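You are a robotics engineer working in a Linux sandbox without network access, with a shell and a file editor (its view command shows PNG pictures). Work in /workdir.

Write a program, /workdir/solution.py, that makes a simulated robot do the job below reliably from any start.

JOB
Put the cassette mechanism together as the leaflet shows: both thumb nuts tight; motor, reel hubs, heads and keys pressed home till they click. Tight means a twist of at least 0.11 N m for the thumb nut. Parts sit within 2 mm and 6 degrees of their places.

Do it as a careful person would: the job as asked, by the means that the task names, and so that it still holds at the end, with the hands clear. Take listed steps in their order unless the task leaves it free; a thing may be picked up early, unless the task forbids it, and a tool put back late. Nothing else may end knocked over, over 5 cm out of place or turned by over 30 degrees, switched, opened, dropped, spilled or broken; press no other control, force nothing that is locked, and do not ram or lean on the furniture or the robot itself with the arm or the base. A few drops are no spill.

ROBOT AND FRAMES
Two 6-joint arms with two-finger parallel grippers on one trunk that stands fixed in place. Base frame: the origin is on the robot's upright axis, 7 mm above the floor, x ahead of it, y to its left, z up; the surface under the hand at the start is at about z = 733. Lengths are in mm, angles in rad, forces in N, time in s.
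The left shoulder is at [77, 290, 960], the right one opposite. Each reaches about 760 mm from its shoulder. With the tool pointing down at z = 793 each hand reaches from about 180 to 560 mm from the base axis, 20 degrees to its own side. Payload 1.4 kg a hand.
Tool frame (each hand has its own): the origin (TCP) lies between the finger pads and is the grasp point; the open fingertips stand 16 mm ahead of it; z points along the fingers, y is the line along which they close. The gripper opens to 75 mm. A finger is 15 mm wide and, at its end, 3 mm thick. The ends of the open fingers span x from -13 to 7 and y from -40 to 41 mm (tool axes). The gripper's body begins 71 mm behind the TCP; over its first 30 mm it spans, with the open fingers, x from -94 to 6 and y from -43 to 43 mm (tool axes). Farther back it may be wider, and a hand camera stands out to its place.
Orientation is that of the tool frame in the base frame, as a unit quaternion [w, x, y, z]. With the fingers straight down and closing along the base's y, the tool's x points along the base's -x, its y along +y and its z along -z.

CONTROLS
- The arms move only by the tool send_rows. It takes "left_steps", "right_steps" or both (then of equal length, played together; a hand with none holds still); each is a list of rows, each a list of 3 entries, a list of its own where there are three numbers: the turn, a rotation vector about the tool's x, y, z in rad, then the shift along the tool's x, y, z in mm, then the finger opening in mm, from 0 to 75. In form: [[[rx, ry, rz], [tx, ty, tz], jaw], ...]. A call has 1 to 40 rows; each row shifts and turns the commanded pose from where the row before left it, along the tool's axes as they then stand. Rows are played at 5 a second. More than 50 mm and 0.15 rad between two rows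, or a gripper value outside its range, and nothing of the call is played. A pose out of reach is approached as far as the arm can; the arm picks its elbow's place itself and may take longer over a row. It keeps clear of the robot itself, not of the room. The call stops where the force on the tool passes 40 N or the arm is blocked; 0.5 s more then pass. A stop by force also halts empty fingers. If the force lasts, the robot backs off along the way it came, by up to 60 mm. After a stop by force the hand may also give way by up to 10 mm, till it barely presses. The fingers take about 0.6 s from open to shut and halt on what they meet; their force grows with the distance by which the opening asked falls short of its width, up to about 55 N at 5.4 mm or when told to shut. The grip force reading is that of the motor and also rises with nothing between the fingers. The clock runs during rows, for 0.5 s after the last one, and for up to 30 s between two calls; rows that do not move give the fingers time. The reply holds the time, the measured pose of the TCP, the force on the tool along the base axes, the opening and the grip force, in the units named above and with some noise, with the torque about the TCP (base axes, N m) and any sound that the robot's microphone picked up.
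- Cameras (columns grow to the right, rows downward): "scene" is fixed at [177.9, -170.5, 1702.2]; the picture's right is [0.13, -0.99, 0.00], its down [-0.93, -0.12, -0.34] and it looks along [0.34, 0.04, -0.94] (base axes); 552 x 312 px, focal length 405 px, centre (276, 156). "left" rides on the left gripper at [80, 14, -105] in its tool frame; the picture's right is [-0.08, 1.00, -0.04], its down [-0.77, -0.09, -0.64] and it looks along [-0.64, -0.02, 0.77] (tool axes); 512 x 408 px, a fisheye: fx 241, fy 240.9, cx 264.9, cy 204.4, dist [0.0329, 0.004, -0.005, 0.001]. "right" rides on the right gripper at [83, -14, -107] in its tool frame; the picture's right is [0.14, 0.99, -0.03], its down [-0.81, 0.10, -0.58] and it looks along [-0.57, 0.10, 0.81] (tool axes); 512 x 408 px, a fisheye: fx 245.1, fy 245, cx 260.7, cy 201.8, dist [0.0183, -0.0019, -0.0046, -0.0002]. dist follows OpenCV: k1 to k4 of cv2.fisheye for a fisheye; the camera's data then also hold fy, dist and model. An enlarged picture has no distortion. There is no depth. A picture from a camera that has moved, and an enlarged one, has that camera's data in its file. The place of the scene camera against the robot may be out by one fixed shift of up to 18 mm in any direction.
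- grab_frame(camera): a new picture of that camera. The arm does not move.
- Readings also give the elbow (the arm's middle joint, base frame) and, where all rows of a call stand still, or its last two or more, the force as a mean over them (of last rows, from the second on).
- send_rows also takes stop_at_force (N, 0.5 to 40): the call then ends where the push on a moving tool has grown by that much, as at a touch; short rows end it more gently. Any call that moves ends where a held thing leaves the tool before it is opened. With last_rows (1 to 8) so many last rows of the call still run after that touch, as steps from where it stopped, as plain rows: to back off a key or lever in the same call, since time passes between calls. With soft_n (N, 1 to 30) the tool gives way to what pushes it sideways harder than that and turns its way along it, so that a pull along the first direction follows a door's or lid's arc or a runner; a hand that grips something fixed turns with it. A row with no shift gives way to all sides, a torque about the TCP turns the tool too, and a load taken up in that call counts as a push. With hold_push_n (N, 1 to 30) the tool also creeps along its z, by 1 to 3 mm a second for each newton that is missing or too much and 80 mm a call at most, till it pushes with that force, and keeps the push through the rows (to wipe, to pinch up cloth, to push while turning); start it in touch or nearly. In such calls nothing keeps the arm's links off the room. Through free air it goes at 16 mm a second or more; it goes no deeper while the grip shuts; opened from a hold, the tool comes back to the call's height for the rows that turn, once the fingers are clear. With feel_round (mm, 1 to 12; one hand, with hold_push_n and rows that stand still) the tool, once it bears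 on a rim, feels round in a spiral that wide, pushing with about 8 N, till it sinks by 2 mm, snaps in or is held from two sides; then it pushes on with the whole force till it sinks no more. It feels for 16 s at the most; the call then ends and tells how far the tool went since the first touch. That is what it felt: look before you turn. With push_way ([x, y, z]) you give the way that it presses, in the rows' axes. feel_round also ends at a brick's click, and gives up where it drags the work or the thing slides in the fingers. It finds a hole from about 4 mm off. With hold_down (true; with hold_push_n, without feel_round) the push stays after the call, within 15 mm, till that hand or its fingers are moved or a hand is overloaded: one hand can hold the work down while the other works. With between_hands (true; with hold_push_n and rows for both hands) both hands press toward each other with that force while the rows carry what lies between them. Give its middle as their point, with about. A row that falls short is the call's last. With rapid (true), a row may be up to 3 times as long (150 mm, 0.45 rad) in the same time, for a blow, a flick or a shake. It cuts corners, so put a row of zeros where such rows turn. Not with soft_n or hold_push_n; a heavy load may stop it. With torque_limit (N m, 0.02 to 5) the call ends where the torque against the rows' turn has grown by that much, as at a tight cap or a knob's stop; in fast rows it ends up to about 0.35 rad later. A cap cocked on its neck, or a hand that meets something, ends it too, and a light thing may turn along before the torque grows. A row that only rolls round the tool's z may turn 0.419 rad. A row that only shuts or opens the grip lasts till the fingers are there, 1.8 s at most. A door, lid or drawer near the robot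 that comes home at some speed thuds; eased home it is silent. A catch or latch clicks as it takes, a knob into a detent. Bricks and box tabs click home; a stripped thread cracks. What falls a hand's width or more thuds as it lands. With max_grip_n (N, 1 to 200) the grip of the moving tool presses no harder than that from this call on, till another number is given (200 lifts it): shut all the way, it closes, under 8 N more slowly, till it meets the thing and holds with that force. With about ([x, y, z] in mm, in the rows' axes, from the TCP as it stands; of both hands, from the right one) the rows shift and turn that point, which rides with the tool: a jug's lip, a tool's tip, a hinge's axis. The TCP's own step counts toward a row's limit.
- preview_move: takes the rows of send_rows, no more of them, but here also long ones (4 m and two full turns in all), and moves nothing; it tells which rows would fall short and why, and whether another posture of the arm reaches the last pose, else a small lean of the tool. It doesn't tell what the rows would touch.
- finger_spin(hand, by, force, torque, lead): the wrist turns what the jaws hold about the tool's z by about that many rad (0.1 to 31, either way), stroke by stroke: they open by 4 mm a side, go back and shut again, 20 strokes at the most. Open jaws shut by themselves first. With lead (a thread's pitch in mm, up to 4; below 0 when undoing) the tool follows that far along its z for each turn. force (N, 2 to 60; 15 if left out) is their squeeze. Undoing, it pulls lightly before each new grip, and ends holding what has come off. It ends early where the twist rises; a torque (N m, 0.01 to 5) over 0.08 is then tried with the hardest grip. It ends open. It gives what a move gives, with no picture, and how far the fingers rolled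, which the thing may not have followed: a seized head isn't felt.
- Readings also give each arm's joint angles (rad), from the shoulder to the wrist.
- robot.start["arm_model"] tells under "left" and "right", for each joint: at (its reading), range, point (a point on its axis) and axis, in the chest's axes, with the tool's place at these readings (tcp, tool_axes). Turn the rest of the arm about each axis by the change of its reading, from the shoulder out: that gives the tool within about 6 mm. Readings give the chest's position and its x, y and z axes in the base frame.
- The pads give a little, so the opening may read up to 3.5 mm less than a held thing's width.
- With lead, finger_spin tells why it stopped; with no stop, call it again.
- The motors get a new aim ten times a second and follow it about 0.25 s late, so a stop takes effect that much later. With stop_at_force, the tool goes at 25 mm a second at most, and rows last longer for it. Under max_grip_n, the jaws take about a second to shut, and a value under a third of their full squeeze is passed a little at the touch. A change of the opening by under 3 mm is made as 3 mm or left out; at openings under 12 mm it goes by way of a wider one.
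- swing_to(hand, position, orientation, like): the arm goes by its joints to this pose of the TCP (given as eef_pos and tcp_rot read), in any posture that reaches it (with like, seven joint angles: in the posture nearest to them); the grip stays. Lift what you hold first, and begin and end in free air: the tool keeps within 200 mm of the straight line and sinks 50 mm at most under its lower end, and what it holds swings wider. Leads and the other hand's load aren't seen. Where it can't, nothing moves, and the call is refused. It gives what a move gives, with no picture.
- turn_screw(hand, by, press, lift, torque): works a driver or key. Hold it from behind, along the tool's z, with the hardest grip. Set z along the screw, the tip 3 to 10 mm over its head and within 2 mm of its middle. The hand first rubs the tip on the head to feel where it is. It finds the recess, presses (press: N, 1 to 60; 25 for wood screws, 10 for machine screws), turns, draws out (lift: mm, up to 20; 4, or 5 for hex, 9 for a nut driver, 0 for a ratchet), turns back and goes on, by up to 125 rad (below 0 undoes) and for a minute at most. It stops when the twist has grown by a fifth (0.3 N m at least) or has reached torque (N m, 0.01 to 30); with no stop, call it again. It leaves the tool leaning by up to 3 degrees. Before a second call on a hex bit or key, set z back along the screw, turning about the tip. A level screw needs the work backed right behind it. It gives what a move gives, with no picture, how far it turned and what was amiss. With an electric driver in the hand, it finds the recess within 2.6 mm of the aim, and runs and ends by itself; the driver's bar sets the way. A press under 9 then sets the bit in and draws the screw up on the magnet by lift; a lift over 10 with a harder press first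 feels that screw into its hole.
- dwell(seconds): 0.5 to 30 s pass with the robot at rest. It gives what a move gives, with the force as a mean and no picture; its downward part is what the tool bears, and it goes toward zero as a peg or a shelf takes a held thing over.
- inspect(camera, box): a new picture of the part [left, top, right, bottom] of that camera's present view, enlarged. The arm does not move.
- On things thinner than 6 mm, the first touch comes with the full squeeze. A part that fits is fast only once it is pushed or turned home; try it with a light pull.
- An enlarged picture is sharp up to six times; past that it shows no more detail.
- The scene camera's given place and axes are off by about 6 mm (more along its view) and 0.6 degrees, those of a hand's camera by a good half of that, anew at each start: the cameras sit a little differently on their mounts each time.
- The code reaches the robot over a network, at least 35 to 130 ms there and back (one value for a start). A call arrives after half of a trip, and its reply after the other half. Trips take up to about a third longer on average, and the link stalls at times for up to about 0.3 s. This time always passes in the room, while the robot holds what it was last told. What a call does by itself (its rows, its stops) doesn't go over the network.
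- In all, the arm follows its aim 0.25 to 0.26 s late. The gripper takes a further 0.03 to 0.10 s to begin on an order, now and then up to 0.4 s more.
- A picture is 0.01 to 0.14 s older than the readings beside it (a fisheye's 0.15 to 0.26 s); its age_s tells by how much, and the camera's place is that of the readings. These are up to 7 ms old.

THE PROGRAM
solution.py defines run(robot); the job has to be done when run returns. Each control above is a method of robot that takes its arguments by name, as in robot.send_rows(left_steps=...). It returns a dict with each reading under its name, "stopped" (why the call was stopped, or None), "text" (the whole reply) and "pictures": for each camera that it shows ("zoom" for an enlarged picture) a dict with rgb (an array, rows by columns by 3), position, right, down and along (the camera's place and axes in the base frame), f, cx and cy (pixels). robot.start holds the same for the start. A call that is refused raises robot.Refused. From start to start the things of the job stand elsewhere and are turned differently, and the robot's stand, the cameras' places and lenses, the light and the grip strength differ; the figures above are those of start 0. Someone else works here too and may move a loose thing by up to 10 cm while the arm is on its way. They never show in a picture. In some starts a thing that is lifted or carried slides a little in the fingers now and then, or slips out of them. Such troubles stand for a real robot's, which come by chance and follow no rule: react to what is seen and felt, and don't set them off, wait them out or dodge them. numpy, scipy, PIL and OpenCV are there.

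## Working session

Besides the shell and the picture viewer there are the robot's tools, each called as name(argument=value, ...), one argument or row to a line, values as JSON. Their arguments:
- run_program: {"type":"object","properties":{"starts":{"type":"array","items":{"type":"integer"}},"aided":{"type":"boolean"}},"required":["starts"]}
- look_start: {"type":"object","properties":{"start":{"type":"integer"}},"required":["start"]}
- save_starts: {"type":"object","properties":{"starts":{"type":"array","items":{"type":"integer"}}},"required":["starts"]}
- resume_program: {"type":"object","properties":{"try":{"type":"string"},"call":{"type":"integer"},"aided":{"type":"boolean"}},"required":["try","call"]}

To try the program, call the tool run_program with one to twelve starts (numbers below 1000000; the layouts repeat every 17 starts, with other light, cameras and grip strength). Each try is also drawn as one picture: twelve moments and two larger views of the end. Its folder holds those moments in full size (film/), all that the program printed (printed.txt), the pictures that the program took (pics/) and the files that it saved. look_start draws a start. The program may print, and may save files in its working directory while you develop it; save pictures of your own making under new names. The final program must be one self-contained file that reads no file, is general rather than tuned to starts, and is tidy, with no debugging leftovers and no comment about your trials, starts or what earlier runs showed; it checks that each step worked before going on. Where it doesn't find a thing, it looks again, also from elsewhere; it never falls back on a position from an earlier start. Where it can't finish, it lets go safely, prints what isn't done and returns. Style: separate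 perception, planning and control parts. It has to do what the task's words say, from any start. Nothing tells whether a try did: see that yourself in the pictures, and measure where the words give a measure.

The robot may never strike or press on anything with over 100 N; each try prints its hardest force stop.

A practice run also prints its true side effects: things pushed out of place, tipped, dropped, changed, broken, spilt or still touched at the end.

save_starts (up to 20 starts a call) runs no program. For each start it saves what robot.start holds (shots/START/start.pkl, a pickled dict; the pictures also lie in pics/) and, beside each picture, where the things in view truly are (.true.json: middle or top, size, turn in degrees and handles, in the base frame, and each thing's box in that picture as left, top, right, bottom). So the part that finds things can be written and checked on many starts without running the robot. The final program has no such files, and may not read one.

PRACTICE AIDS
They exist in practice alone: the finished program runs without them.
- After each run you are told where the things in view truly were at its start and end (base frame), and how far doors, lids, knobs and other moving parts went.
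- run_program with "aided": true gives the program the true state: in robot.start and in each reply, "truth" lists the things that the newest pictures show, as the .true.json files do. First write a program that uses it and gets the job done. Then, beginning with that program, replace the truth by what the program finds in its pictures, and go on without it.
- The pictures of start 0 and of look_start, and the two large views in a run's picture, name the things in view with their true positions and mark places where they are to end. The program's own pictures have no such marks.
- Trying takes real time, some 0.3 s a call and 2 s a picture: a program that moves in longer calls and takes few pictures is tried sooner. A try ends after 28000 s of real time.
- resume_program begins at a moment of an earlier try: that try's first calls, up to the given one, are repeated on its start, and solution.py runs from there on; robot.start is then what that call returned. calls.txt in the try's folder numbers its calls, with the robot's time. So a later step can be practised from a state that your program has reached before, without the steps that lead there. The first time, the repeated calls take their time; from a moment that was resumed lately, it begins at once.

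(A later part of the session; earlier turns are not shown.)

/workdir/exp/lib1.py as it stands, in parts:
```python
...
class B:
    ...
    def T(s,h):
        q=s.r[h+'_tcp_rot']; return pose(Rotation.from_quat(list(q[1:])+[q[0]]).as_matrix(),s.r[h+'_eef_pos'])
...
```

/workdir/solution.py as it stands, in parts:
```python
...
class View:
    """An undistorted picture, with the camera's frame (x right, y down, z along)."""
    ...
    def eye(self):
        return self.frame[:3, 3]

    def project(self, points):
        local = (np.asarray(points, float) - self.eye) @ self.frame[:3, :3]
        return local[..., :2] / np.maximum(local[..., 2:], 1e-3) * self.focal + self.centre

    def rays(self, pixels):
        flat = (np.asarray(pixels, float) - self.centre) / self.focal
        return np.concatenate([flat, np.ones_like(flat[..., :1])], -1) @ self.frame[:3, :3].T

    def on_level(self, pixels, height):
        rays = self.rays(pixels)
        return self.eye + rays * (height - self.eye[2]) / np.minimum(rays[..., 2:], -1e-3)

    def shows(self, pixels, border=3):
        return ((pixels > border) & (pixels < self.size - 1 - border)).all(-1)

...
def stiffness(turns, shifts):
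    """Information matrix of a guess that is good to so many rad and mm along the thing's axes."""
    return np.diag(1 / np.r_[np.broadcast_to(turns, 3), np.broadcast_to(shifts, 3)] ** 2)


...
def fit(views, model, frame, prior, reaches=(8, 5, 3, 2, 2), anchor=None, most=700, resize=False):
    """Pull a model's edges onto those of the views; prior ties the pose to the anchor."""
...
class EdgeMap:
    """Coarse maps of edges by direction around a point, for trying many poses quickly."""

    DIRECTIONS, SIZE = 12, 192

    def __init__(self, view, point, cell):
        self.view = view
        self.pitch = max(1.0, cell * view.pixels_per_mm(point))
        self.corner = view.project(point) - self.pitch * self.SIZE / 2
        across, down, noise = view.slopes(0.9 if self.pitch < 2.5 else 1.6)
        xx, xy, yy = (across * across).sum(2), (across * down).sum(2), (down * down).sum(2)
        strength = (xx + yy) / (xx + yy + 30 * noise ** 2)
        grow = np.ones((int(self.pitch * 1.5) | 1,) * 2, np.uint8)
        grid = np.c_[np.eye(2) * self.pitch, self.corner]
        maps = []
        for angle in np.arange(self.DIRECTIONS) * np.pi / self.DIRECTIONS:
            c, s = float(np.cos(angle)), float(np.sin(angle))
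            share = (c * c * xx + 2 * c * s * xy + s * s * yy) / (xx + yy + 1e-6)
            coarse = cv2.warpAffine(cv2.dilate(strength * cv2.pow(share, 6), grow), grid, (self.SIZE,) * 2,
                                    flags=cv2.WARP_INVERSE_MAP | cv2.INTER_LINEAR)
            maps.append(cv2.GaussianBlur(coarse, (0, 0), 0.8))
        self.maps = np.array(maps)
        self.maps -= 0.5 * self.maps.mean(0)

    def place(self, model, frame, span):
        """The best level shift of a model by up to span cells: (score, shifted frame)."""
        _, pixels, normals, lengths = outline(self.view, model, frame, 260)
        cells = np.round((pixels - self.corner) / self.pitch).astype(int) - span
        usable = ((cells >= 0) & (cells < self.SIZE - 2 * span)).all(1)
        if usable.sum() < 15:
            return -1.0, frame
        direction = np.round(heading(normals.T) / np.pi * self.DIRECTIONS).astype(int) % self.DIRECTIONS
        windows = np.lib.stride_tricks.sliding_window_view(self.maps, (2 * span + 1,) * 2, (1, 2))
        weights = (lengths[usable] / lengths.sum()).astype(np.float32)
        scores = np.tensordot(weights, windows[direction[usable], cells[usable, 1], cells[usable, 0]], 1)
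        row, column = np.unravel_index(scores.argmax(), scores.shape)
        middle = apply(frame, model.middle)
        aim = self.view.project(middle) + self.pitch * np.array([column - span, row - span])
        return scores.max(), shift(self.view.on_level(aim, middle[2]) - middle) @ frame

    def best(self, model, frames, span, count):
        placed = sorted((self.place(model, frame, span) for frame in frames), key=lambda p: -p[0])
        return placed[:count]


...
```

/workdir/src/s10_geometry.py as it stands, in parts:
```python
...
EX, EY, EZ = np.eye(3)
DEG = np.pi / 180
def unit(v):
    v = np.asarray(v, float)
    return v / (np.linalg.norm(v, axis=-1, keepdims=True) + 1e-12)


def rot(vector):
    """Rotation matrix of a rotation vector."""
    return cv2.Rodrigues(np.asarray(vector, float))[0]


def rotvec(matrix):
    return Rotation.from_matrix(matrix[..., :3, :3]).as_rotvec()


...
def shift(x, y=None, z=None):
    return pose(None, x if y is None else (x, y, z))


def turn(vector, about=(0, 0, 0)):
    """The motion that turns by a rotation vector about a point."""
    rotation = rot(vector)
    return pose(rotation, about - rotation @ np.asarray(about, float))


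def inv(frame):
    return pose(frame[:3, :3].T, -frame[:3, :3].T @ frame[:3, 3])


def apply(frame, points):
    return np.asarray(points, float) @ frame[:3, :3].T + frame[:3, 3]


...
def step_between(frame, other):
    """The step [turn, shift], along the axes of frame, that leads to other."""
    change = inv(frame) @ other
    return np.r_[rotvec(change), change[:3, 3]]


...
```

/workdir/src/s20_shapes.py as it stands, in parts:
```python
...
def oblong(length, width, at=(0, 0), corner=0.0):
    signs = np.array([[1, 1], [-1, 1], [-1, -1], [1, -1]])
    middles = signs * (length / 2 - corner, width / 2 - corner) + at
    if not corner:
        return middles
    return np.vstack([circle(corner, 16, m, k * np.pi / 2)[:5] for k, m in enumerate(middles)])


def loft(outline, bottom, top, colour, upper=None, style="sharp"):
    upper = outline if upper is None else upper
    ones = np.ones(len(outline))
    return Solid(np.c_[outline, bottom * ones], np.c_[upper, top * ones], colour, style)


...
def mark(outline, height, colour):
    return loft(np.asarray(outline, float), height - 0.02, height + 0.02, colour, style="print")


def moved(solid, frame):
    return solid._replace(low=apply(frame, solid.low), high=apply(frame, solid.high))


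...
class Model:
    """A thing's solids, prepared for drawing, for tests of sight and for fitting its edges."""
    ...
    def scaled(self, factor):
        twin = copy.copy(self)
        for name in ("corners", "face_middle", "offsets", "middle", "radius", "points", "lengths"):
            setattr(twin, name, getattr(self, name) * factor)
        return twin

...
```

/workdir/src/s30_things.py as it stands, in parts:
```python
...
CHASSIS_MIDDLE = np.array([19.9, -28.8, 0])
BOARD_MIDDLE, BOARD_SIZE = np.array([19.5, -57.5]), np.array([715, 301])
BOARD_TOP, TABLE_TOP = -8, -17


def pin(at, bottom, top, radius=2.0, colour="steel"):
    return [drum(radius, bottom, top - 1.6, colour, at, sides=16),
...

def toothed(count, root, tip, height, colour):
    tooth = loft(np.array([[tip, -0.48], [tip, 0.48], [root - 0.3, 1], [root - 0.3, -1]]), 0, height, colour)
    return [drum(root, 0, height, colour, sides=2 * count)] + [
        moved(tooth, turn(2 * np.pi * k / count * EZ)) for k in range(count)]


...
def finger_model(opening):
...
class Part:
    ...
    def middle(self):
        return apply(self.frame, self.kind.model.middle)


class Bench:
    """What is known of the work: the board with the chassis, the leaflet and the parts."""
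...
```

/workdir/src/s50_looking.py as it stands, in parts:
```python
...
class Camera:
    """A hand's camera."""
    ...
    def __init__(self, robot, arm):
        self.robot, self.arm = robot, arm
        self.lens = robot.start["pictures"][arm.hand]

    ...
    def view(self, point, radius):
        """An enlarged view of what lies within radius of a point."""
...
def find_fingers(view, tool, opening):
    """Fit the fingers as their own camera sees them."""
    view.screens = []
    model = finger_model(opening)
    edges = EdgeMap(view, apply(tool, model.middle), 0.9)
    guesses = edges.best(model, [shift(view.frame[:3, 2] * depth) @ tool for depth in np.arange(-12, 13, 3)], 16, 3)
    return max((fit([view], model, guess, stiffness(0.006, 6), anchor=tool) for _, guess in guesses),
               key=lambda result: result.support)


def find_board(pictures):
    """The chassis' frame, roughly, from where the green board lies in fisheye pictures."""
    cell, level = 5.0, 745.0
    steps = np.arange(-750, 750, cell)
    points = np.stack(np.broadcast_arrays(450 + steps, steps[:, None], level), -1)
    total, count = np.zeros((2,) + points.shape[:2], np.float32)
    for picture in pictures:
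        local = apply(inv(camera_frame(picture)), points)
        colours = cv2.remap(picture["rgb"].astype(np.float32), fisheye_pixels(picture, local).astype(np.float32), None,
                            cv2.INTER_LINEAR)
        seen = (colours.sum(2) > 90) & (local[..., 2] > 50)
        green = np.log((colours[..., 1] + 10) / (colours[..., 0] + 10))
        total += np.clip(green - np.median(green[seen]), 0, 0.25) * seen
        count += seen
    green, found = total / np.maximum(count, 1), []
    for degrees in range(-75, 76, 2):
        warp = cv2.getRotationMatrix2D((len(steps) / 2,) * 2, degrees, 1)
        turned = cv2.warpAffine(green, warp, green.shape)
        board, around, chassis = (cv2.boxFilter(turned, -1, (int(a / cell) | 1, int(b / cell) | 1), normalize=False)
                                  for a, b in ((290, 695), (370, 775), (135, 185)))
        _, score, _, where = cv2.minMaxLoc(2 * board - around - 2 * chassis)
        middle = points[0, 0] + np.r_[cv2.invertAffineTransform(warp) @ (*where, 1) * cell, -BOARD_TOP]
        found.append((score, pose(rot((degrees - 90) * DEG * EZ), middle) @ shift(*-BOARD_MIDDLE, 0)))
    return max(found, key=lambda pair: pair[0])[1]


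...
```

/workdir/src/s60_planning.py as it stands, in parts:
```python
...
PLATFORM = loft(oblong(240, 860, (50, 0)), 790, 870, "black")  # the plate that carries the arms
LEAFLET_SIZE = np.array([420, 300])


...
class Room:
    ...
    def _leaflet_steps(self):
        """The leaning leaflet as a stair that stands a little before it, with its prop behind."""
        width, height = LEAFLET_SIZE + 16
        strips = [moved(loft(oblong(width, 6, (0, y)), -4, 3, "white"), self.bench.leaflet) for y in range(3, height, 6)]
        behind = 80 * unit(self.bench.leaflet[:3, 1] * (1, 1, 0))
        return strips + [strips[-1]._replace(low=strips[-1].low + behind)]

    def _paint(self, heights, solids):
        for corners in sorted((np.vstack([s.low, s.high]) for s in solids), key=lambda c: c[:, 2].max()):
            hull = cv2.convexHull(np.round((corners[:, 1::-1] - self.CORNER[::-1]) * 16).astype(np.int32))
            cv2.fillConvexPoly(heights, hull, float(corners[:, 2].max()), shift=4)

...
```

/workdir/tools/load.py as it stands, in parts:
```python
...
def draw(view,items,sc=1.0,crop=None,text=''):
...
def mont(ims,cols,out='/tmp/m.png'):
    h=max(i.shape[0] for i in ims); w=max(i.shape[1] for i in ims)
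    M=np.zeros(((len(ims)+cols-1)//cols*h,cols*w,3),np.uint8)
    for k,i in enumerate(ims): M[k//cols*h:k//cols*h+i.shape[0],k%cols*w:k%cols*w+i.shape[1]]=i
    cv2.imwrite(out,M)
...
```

```bash
cd /workdir; python3 - <<'E'
p='src/s30_things.py'; s=open(p).read()
s=s.replace('''def toothed(count''','''def leaflet_solids():
    """The sheet and its drawings of the chassis. Axes: x right from the middle of its foot, y up the sheet."""
    drawing = np.array([[-183, 250.3], [-199.1, 207.4], [-121, 189.3], [-106.9, 235.7]])
    drawings = [drawing + (101.75 * k, 0) for k in range(4)] + [drawing + (203.2, -170.3)]
    sheet = oblong(*LEAFLET_SIZE, (0, LEAFLET_SIZE[1] / 2))
    return [mark(shape, 0, "black") for shape in [sheet, *drawings]] + top_view_solids()[:1]


def top_view_solids():
    """The leaflet's last drawing, which shows the keys from above."""
    return [mark(oblong(92.7, 66.8, (152.65, 46.1)), 0, "black")] + [mark(oblong(10.7, 9.7, at), 0, "white") for at in DRAWN_KEYS]


def toothed(count''')
s=s.replace('''BOARD_TOP, TABLE_TOP = -8, -17
''','''BOARD_TOP, TABLE_TOP = -8, -17
LEAFLET_SIZE, LEAFLET_LEAN = np.array([420, 303]), 60 * DEG
DRAWN_KEYS = [(121 + 13.45 * k, 18.5) for k in range(4)]
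''')
open(p,'w').write(s)
p='src/s60_planning.py'; s=open(p).read()
s=s.replace("LEAFLET_SIZE = np.array([420, 300])\n","")
open(p,'w').write(s)
E
cat >> src/s50_looking.py <<'E'
def leaflet_frame(bench, behind, yaw=0.0):
    """The leaflet's frame if it stands so far behind the chassis."""
    return bench.frame @ shift(20, behind, TABLE_TOP * bench.scale) @ turn(yaw * EZ) @ turn(LEAFLET_LEAN * EX)


def find_leaflet(view, bench):
    model = Model(leaflet_solids(), 3)
    edges = EdgeMap(view, apply(leaflet_frame(bench, 170), model.middle), 4.5)
    guesses = [leaflet_frame(bench, behind, yaw * DEG) for behind in range(125, 240, 18) for yaw in range(-24, 25, 4)]
    upright = np.kron(np.eye(2), rot(LEAFLET_LEAN * EX))
    prior = upright.T @ stiffness((0.002, 0.002, 0.1), (20, 20, 0.5)) @ upright
    return max((fit([view], model, frame, prior, (10, 7, 5, 3, 3)) for _, frame in edges.best(model, guesses, 16, 5)),
               key=lambda result: result.count)


def read_key_order(view, leaflet):
    """The keys from left to right by their colours in the leaflet's last drawing; None if it isn't clear."""
    model = Model(top_view_solids())
    _, guess = EdgeMap(view, apply(leaflet, model.middle), 1.2).place(model, leaflet, 16)
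    drawing = fit([view], model, guess, stiffness(0.03, 15), (10, 7, 5, 3, 2))
    rim = np.array([(x, y) for x in (-3.5, -2, 2, 3.5) for y in (-3, 3)])
    pixels = view.project(apply(drawing.frame, np.insert(np.array(DRAWN_KEYS)[:, None] + rim, 2, 0, 2)))
    if drawing.support < 0.4 or not view.shows(pixels).all():
        return None
    colours = np.log(np.median(cv2.remap(view.rgb, pixels.astype(np.float32), None, cv2.INTER_LINEAR), 1) + 10.0)
    redness = colours[:, 0] - colours[:, 1]
    green, *plain, red = np.argsort(redness)
    grey, white = sorted(plain, key=lambda k: colours[k].sum())
    if min(redness[red] - redness[grey], redness[grey] - redness[green], (colours[white] - colours[grey]).mean()) < 0.1:
        return None
    return [{red: "record key", green: "play key", grey: "wind key", white: "stop key"}[k] for k in range(4)]


E
cat > /tmp/a.py <<'E'
exec(open('/workdir/tools/load.py').read())
ims=[]
for s in (0,8,9,12,16):
    L=pickle.load(open(f'data/008_start{s}.pkl','rb')); c=L[0]['cal']; b=Bench(c['chassis'],c['scale'])
    fb=find_board([e['pic'] for e in L if e['tag']=='wide' and e['hand']!='scene']); print('board',step_between(b.frame,fb))
    for e in L:
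        if e['tag']=='leaf' and e['hand']!='scene':
            v=View(e['pic'],e['frame']); T=e['frame']@inv(c['mount'][e['hand']]); v.screens=[(finger_model(75),T,.8),(Camera.BODY,T,0)]
            t=time.time(); f=find_leaflet(v,b); r=inv(b.frame)@f.frame
            print(s,e['hand'],round(f.support,2),int(f.count),r[:3,3],rotvec(r@turn(-LEAFLET_LEAN*EX))/DEG,round(time.time()-t,2),read_key_order(v,f.frame))
            ims.append(draw(v,[(Model(leaflet_solids(),1),f.frame)],.75))
mont(ims,5)
E
python3 /tmp/a.py
```

```text
board [  0.     0.     0.12 -27.61  15.24   5.4 ]
0 left 0.41 129 [ 60.54 170.07 -16.19] [ 0.01  0.09 -9.08] 0.25 ['record key', 'wind key', 'play key', 'stop key']
0 right 0.3 100 [ 64.17 161.86 -16.  ] [ -0.01  -0.03 -14.33] 0.23 ['record key', 'wind key', 'play key', 'stop key']
board [ 0.    0.   -0.05 34.09 57.95 -2.83]
8 left 0.41 140 [ 69.38 169.99 -17.24] [ 0.06  0.17 10.95] 0.24 ['record key', 'wind key', 'play key', 'stop key']
8 right 0.26 118 [ 69.56 163.08 -16.99] [ 0.   -0.    5.66] 0.26 None
board [ 0.    0.   -0.   -2.56 15.66  6.94]
9 left 0.45 155 [ 18.15 152.79 -16.28] [-0.01  0.06 -0.62] 0.24 ['record key', 'play key', 'wind key', 'stop key']
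9 right 0.53 225 [ 16.56 148.92 -16.94] [-0.05 -0.13 -2.73] 0.24 ['record key', 'play key', 'wind key', 'stop key']
board [  0.     0.     0.06 -14.59  45.1   -4.8 ]
12 left 0.75 224 [ 25.16 173.53 -16.96] [-0.01 -0.02 13.63] 0.24 ['record key', 'wind key', 'play key', 'stop key']
12 right 0.76 338 [ 27.79 172.65 -18.67] [-0.36 -0.12 13.25] 0.23 ['record key', 'wind key', 'play key', 'stop key']
board [ 0.    0.   -0.   10.14 19.86  8.62]
16 left 0.73 219 [  8.31 183.61 -18.25] [-0.08  0.14 -2.59] 0.23 ['record key', 'play key', 'wind key', 'stop key']
16 right 0.79 349 [  8.05 177.09 -20.46] [-0.38 -0.22 -2.96] 0.24 ['record key', 'play key', 'wind key', 'stop key']
```

View /tmp/m.png

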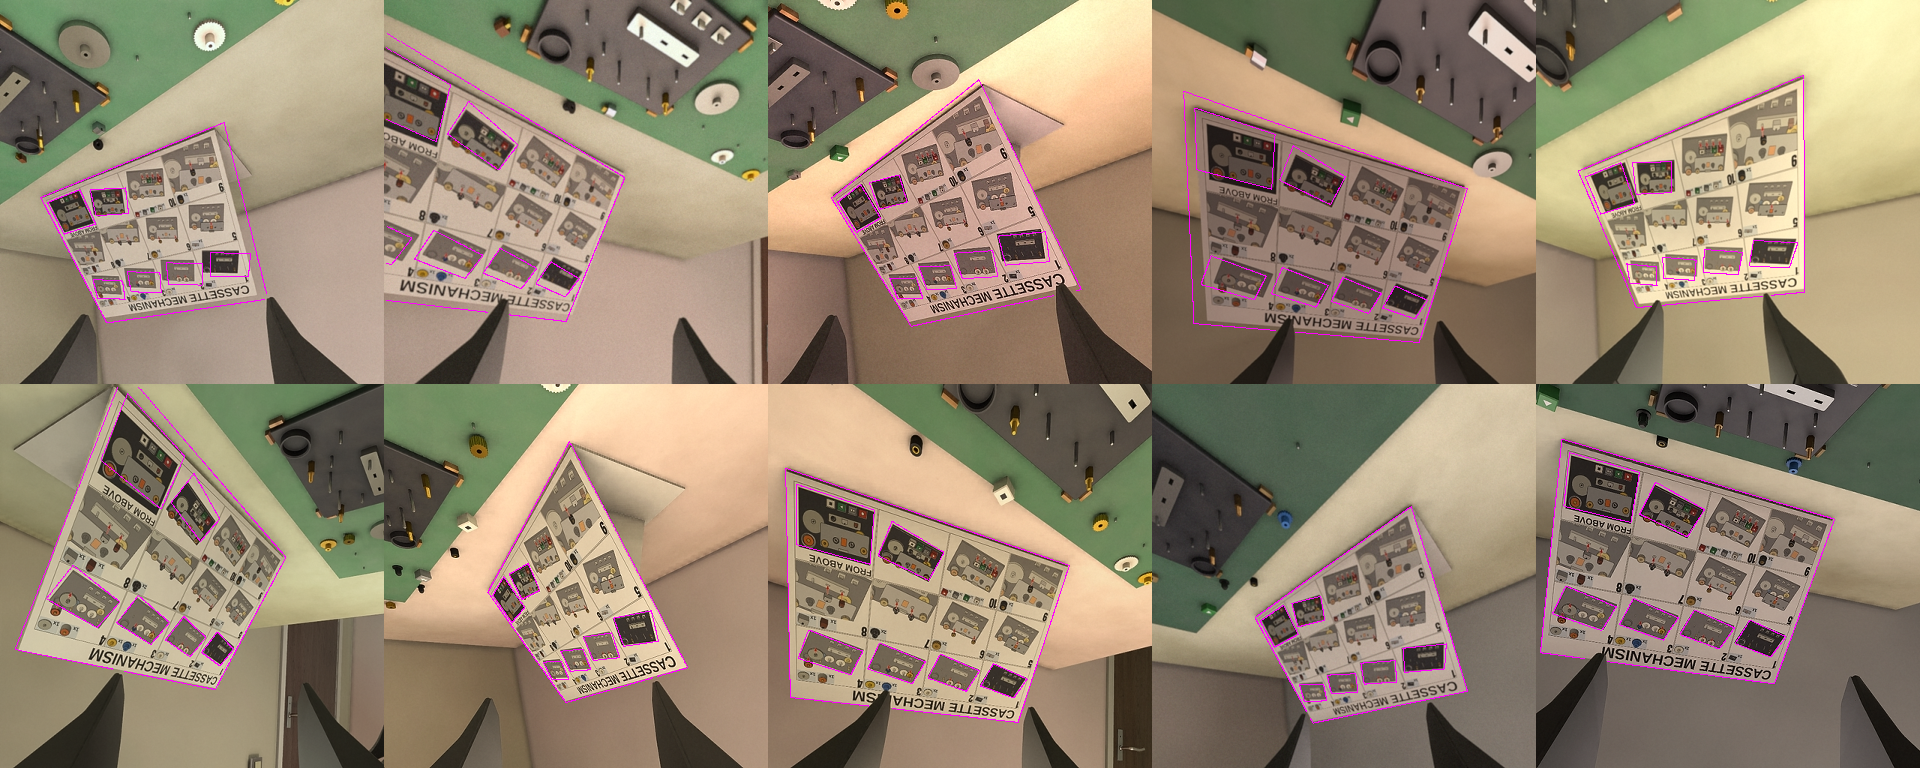

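```bash
cd /workdir; python3 - <<'E'
p='src/s50_looking.py'; s=open(p).read()
s=s.replace("@ shift(*-BOARD_MIDDLE, 0)))","@ shift(-CHASSIS_MIDDLE)))")
a=s.index('def find_leaflet'); b=s.index('    _, guess = EdgeMap(view, apply(leaflet')
s=s[:a]+'''def find_leaflet(views, bench):
    """Fit the leaflet's place and size; it stands on the table behind the board."""
    model = Model(leaflet_solids(), 3)
    guesses = [leaflet_frame(bench, behind, yaw * DEG) for behind in (140, 190) for yaw in range(-24, 25, 4)]
    upright = np.kron(np.eye(2), rot(LEAFLET_LEAN * EX))
    prior = upright.T @ stiffness((0.002, 0.002, 0.1), (20, 20, 0.5)) @ upright
    fits = []
    for view in views:
        edges = EdgeMap(view, apply(leaflet_frame(bench, 165), model.middle), 4.5)
        for size in (0.88, 0.92, 0.96, 1.0, 1.04):
            frame = edges.best(model.scaled(size), guesses, 16, 1)[0][1]
            result = fit(views, model.scaled(size), frame, prior, (10, 8, 6, 4, 3, 3), resize=True)
            fits.append(result._replace(scale=size * result.scale))
    return max(fits, key=lambda result: result.count)


def read_key_order(view, leaflet):
    """The keys from left to right by their colours in the leaflet's last drawing; None if it isn't clear."""
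    model = Model(top_view_solids()).scaled(leaflet.scale)
'''+s[b:]
s=s.replace("apply(leaflet, model.middle), 1.2).place(model, leaflet, 16)","apply(leaflet.frame, model.middle), 1.2).place(model, leaflet.frame, 16)")
s=s.replace("np.insert(np.array(DRAWN_KEYS)[:, None] + rim, 2, 0, 2)))","leaflet.scale * np.insert(np.array(DRAWN_KEYS)[:, None] + rim, 2, 0, 2)))")
open(p,'w').write(s)
p='src/s60_planning.py'; s=open(p).read()
a=s.index("        width, height = LEAFLET_SIZE + 16"); b=s.index("    def _paint")
s=s[:a]+'''        frame, (width, height) = self.bench.leaflet.frame, LEAFLET_SIZE * self.bench.leaflet.scale + 16
        strips = [moved(loft(oblong(width, 6, (0, y)), -4, 3, "white"), frame) for y in np.arange(3, height, 6)]
        return strips + [strips[-1]._replace(low=strips[-1].low + 80 * unit(frame[:3, 1] * (1, 1, 0)))]

'''+s[b:]
open(p,'w').write(s)
E
cat > /tmp/a.py <<'E'
exec(open('/workdir/tools/load.py').read())
ims=[]
for s in (0,8,9,12,16):
    L=pickle.load(open(f'data/008_start{s}.pkl','rb')); c=L[0]['cal']; b=Bench(c['chassis'],c['scale'])
    V=[]
    for e in L:
        if e['tag']=='leaf' and e['hand']!='scene':
            v=View(e['pic'],e['frame']); T=e['frame']@inv(c['mount'][e['hand']]); v.screens=[(finger_model(75),T,.8),(Camera.BODY,T,0)]; V.append(v)
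    t=time.time(); f=find_leaflet(V,b); r=inv(b.frame)@f.frame
    print(s,round(f.support,2),int(f.count),round(f.scale,3),r[:3,3],rotvec(r@turn(-LEAFLET_LEAN*EX))/DEG,round(time.time()-t,2),[read_key_order(v,f) for v in V])
    for e in L:
        if e['tag']=='fingers' and e['r'][e['hand']+'_gripper_width']>20:
            h=e['hand']; T=e['frame']@inv(c['mount'][h]); v=View(e['pic'],T@L[0]['mount'][h]); f=find_fingers(v,T,e['r'][h+'_gripper_width'])
            print('   ',h,e['r'][h+'_gripper_width'],round(f.support,2),step_between(T,f.frame)/[DEG,DEG,DEG,1,1,1])
E
python3 /tmp/a.py
```

```text
0 0.8 507 0.95 [ 69.05 169.55 -15.14] [ 0.11  0.02 -8.97] 0.83 [['record key', 'wind key', 'play key', 'stop key'], ['record key', 'wind key', 'play key', 'stop key']]
    left 75.0 0.0 [     0.        0.        0.    19384.71   3073.31 -17252.03]
    left 50.0 0.0 [     0.        0.        0.    19206.76   3045.06 -17093.66]
    left 30.0 0.0 [     0.        0.        0.    19351.81   3068.09 -17222.76]
    right 75.0 0.0 [     0.        0.        0.    14785.73  -1673.36 -12522.55]
    right 50.0 0.0 [     0.        0.        0.    14840.09  -1679.51 -12568.57]
    right 30.0 0.0 [     0.        0.        0.    15654.99  -1771.64 -13258.47]
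8 0.76 573 0.969 [ 67.91 173.82 -17.57] [ 0.02 -0.05  9.11] 0.85 [['record key', 'wind key', 'play key', 'stop key'], ['record key', 'wind key', 'play key', 'stop key']]
    left 75.1 0.0 [     0.        0.        0.    16646.33   2059.95 -13751.88]
    left 50.0 0.0 [     0.        0.        0.    16236.29   2009.11 -13413.26]
    left 30.0 0.0 [     0.        0.        0.    16788.16   2077.53 -13869.01]
    right 75.1 0.0 [    0.       0.       0.   11419.07  -696.77 -9726.23]
    right 50.0 0.0 [    0.       0.       0.   11212.92  -609.05 -9730.28]
    right 30.0 0.0 [    0.       0.       0.   11227.48  -609.84 -9742.92]
9 0.67 514 0.984 [ 14.68 157.67 -16.65] [-0.   -0.1  -0.54] 0.83 [['record key', 'play key', 'wind key', 'stop key'], ['record key', 'play key', 'wind key', 'stop key']]
    left 75.0 0.0 [     0.        0.        0.    11918.2    1629.   -10783.87]
    left 50.1 0.0 [     0.        0.        0.    12233.71   1672.27 -11069.3 ]
    left 30.0 0.0 [     0.        0.        0.    12303.13   1681.79 -11132.1 ]
    right 75.0 0.0 [     0.        0.        0.    16323.56   -829.32 -15457.2 ]
    right 50.1 0.0 [     0.        0.        0.    16126.72   -819.31 -15270.79]
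    right 30.0 0.0 [     0.        0.        0.    16558.03   -799.59 -15562.67]
12 0.76 560 0.991 [ 26.74 176.29 -17.63] [-0.14 -0.05 12.93] 0.84 [['record key', 'wind key', 'play key', 'stop key'], ['record key', 'wind key', 'play key', 'stop key']]
    left 75.0 0.0 [     0.        0.        0.    18310.06   2513.27 -16899.42]
    left 50.0 0.0 [     0.        0.        0.    18181.33   2377.3  -16499.8 ]
    left 30.0 0.0 [     0.        0.        0.    18123.59   2405.23 -16189.17]
    right 75.0 0.0 [    0.       0.       0.    9191.56  -311.12 -7637.08]
    right 50.0 0.0 [    0.       0.       0.    9328.42  -315.74 -7750.65]
    right 30.0 0.0 [    0.       0.       0.    9392.6   -317.91 -7803.91]
16 0.73 539 0.997 [  8.66 181.19 -18.96] [-0.17  0.17 -2.23] 0.82 [['record key', 'play key', 'wind key', 'stop key'], ['record key', 'play key', 'wind key', 'stop key']]
    left 75.0 0.0 [     0.        0.        0.    14289.04   -277.82 -11897.98]
    left 49.9 0.0 [     0.        0.        0.    14834.85   -278.72 -12236.75]
    left 30.1 0.0 [     0.        0.        0.    14512.53   -282.22 -12084.01]
    right 75.0 0.0 [     0.        0.        0.    18682.55   -802.92 -16053.44]
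    right 49.9 0.0 [     0.        0.        0.    18752.5    -764.42 -16493.16]
    right 30.1 0.0 [     0.        0.        0.    18741.23   -763.96 -16483.24]
```

```bash
cd /workdir; python3 - <<'E'
p='src/s40_fitting.py'; s=open(p).read()
s=s.replace('''    """Coarse maps of edges by direction around a point, for trying many poses quickly."""
''','''    """Coarse maps of edges by direction around a point, for trying many poses quickly.
    Poses are shifted on their level, or else across the view."""
''')
s=s.replace('''    def __init__(self, view, point, cell):
        self.view = view
''','''    def __init__(self, view, point, cell, level=True):
        self.view, self.level = view, level
''')
s=s.replace('''The best level shift of a model''','''The best shift of a model''')
s=s.replace('''        return scores.max(), shift(self.view.on_level(aim, middle[2]) - middle) @ frame
''','''        ray, normal = self.view.rays(aim), EZ if self.level else middle - self.view.eye
        target = self.view.eye + ray * ((middle - self.view.eye) @ normal) / (ray @ normal)
        return scores.max(), shift(target - middle) @ frame
''')
open(p,'w').write(s)
p='src/s50_looking.py'; s=open(p).read()
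s=s.replace("apply(tool, model.middle), 0.9)","apply(tool, model.middle), 0.9, level=False)")
open(p,'w').write(s)
E
python3 /tmp/a.py | cut -c1-100
```

```text
0 0.8 507 0.95 [ 69.05 169.55 -15.14] [ 0.11  0.02 -8.97] 0.83 [['record key', 'wind key', 'play key
    left 75.0 0.9 [-0.04 -0.   -0.06  3.06 -3.3  -2.8 ]
    left 50.0 0.91 [-0.06 -0.   -0.07  3.05 -3.3  -2.76]
    left 30.0 0.91 [-0.02  0.03 -0.04  3.04 -3.32 -2.68]
    right 75.0 0.91 [-0.32 -0.25  0.2  -3.52 -1.39 -1.31]
    right 50.0 0.93 [-0.24 -0.24  0.27 -3.48 -1.38 -1.28]
    right 30.0 0.9 [-0.24 -0.25  0.31 -3.38 -1.36 -1.42]
8 0.76 573 0.969 [ 67.91 173.82 -17.57] [ 0.02 -0.05  9.11] 0.84 [['record key', 'wind key', 'play k
    left 75.1 0.88 [-0.36  0.05 -0.01  0.16 -3.5  -5.72]
    left 50.0 0.9 [-0.39  0.01  0.03  0.25 -3.46 -5.9 ]
    left 30.0 0.87 [-0.41  0.02 -0.    0.31 -3.43 -6.06]
    right 75.1 0.88 [-0.26 -0.18  0.24 -2.12 -4.9  -2.17]
    right 50.0 0.9 [-0.15 -0.2   0.33 -2.01 -4.9  -2.36]
    right 30.0 0.87 [-0.16 -0.13  0.34 -1.97 -4.9  -2.36]
9 0.67 514 0.984 [ 14.68 157.67 -16.65] [-0.   -0.1  -0.54] 0.82 [['record key', 'play key', 'wind k
    left 75.0 0.9 [ 0.24 -0.12 -0.19 -0.7  -5.61 -1.56]
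    left 50.1 0.91 [ 0.22 -0.1  -0.23 -0.83 -5.65 -1.29]
    left 30.0 0.89 [ 0.23 -0.12 -0.23 -0.66 -5.63 -1.55]
    right 75.0 0.9 [ 0.07 -0.19  0.06 -3.33  1.41  5.45]
    right 50.1 0.9 [ 0.03 -0.24 -0.02 -3.49  1.39  5.6 ]
    right 30.0 0.91 [-0.   -0.16 -0.03 -3.13  1.39  4.98]
12 0.76 560 0.991 [ 26.74 176.29 -17.63] [-0.14 -0.05 12.93] 0.77 [['record key', 'wind key', 'play 
    left 75.0 0.88 [ 0.25  0.27 -0.02 -2.32 -3.19  3.47]
    left 50.0 0.89 [ 0.24  0.27 -0.   -2.33 -3.14  3.48]
    left 30.0 0.88 [ 0.25  0.28  0.04 -2.33 -3.16  3.5 ]
    right 75.0 0.91 [ 0.06 -0.14 -0.02 -0.71 -0.55 -7.64]
    right 50.0 0.93 [ 0.1  -0.14  0.04 -0.71 -0.53 -7.65]
    right 30.0 0.88 [ 0.11 -0.09  0.04 -0.65 -0.55 -7.8 ]
16 0.73 539 0.997 [  8.66 181.19 -18.96] [-0.17  0.17 -2.23] 0.75 [['record key', 'play key', 'wind 
    left 75.0 0.9 [-0.16 -0.04  0.1  -5.82  3.12  2.21]
    left 49.9 0.9 [-0.05 -0.03  0.21 -5.62  3.14  1.93]
    left 30.1 0.87 [-0.04  0.07  0.27 -6.01  3.19  2.51]
    right 75.0 0.81 [-0.02 -0.04  0.08  5.66 -2.97 -8.58]
    right 49.9 0.85 [ 0.07 -0.11  0.19  5.77 -2.94 -8.77]
    right 30.1 0.82 [ 0.1  -0.06  0.21  5.47 -2.92 -8.36]
```

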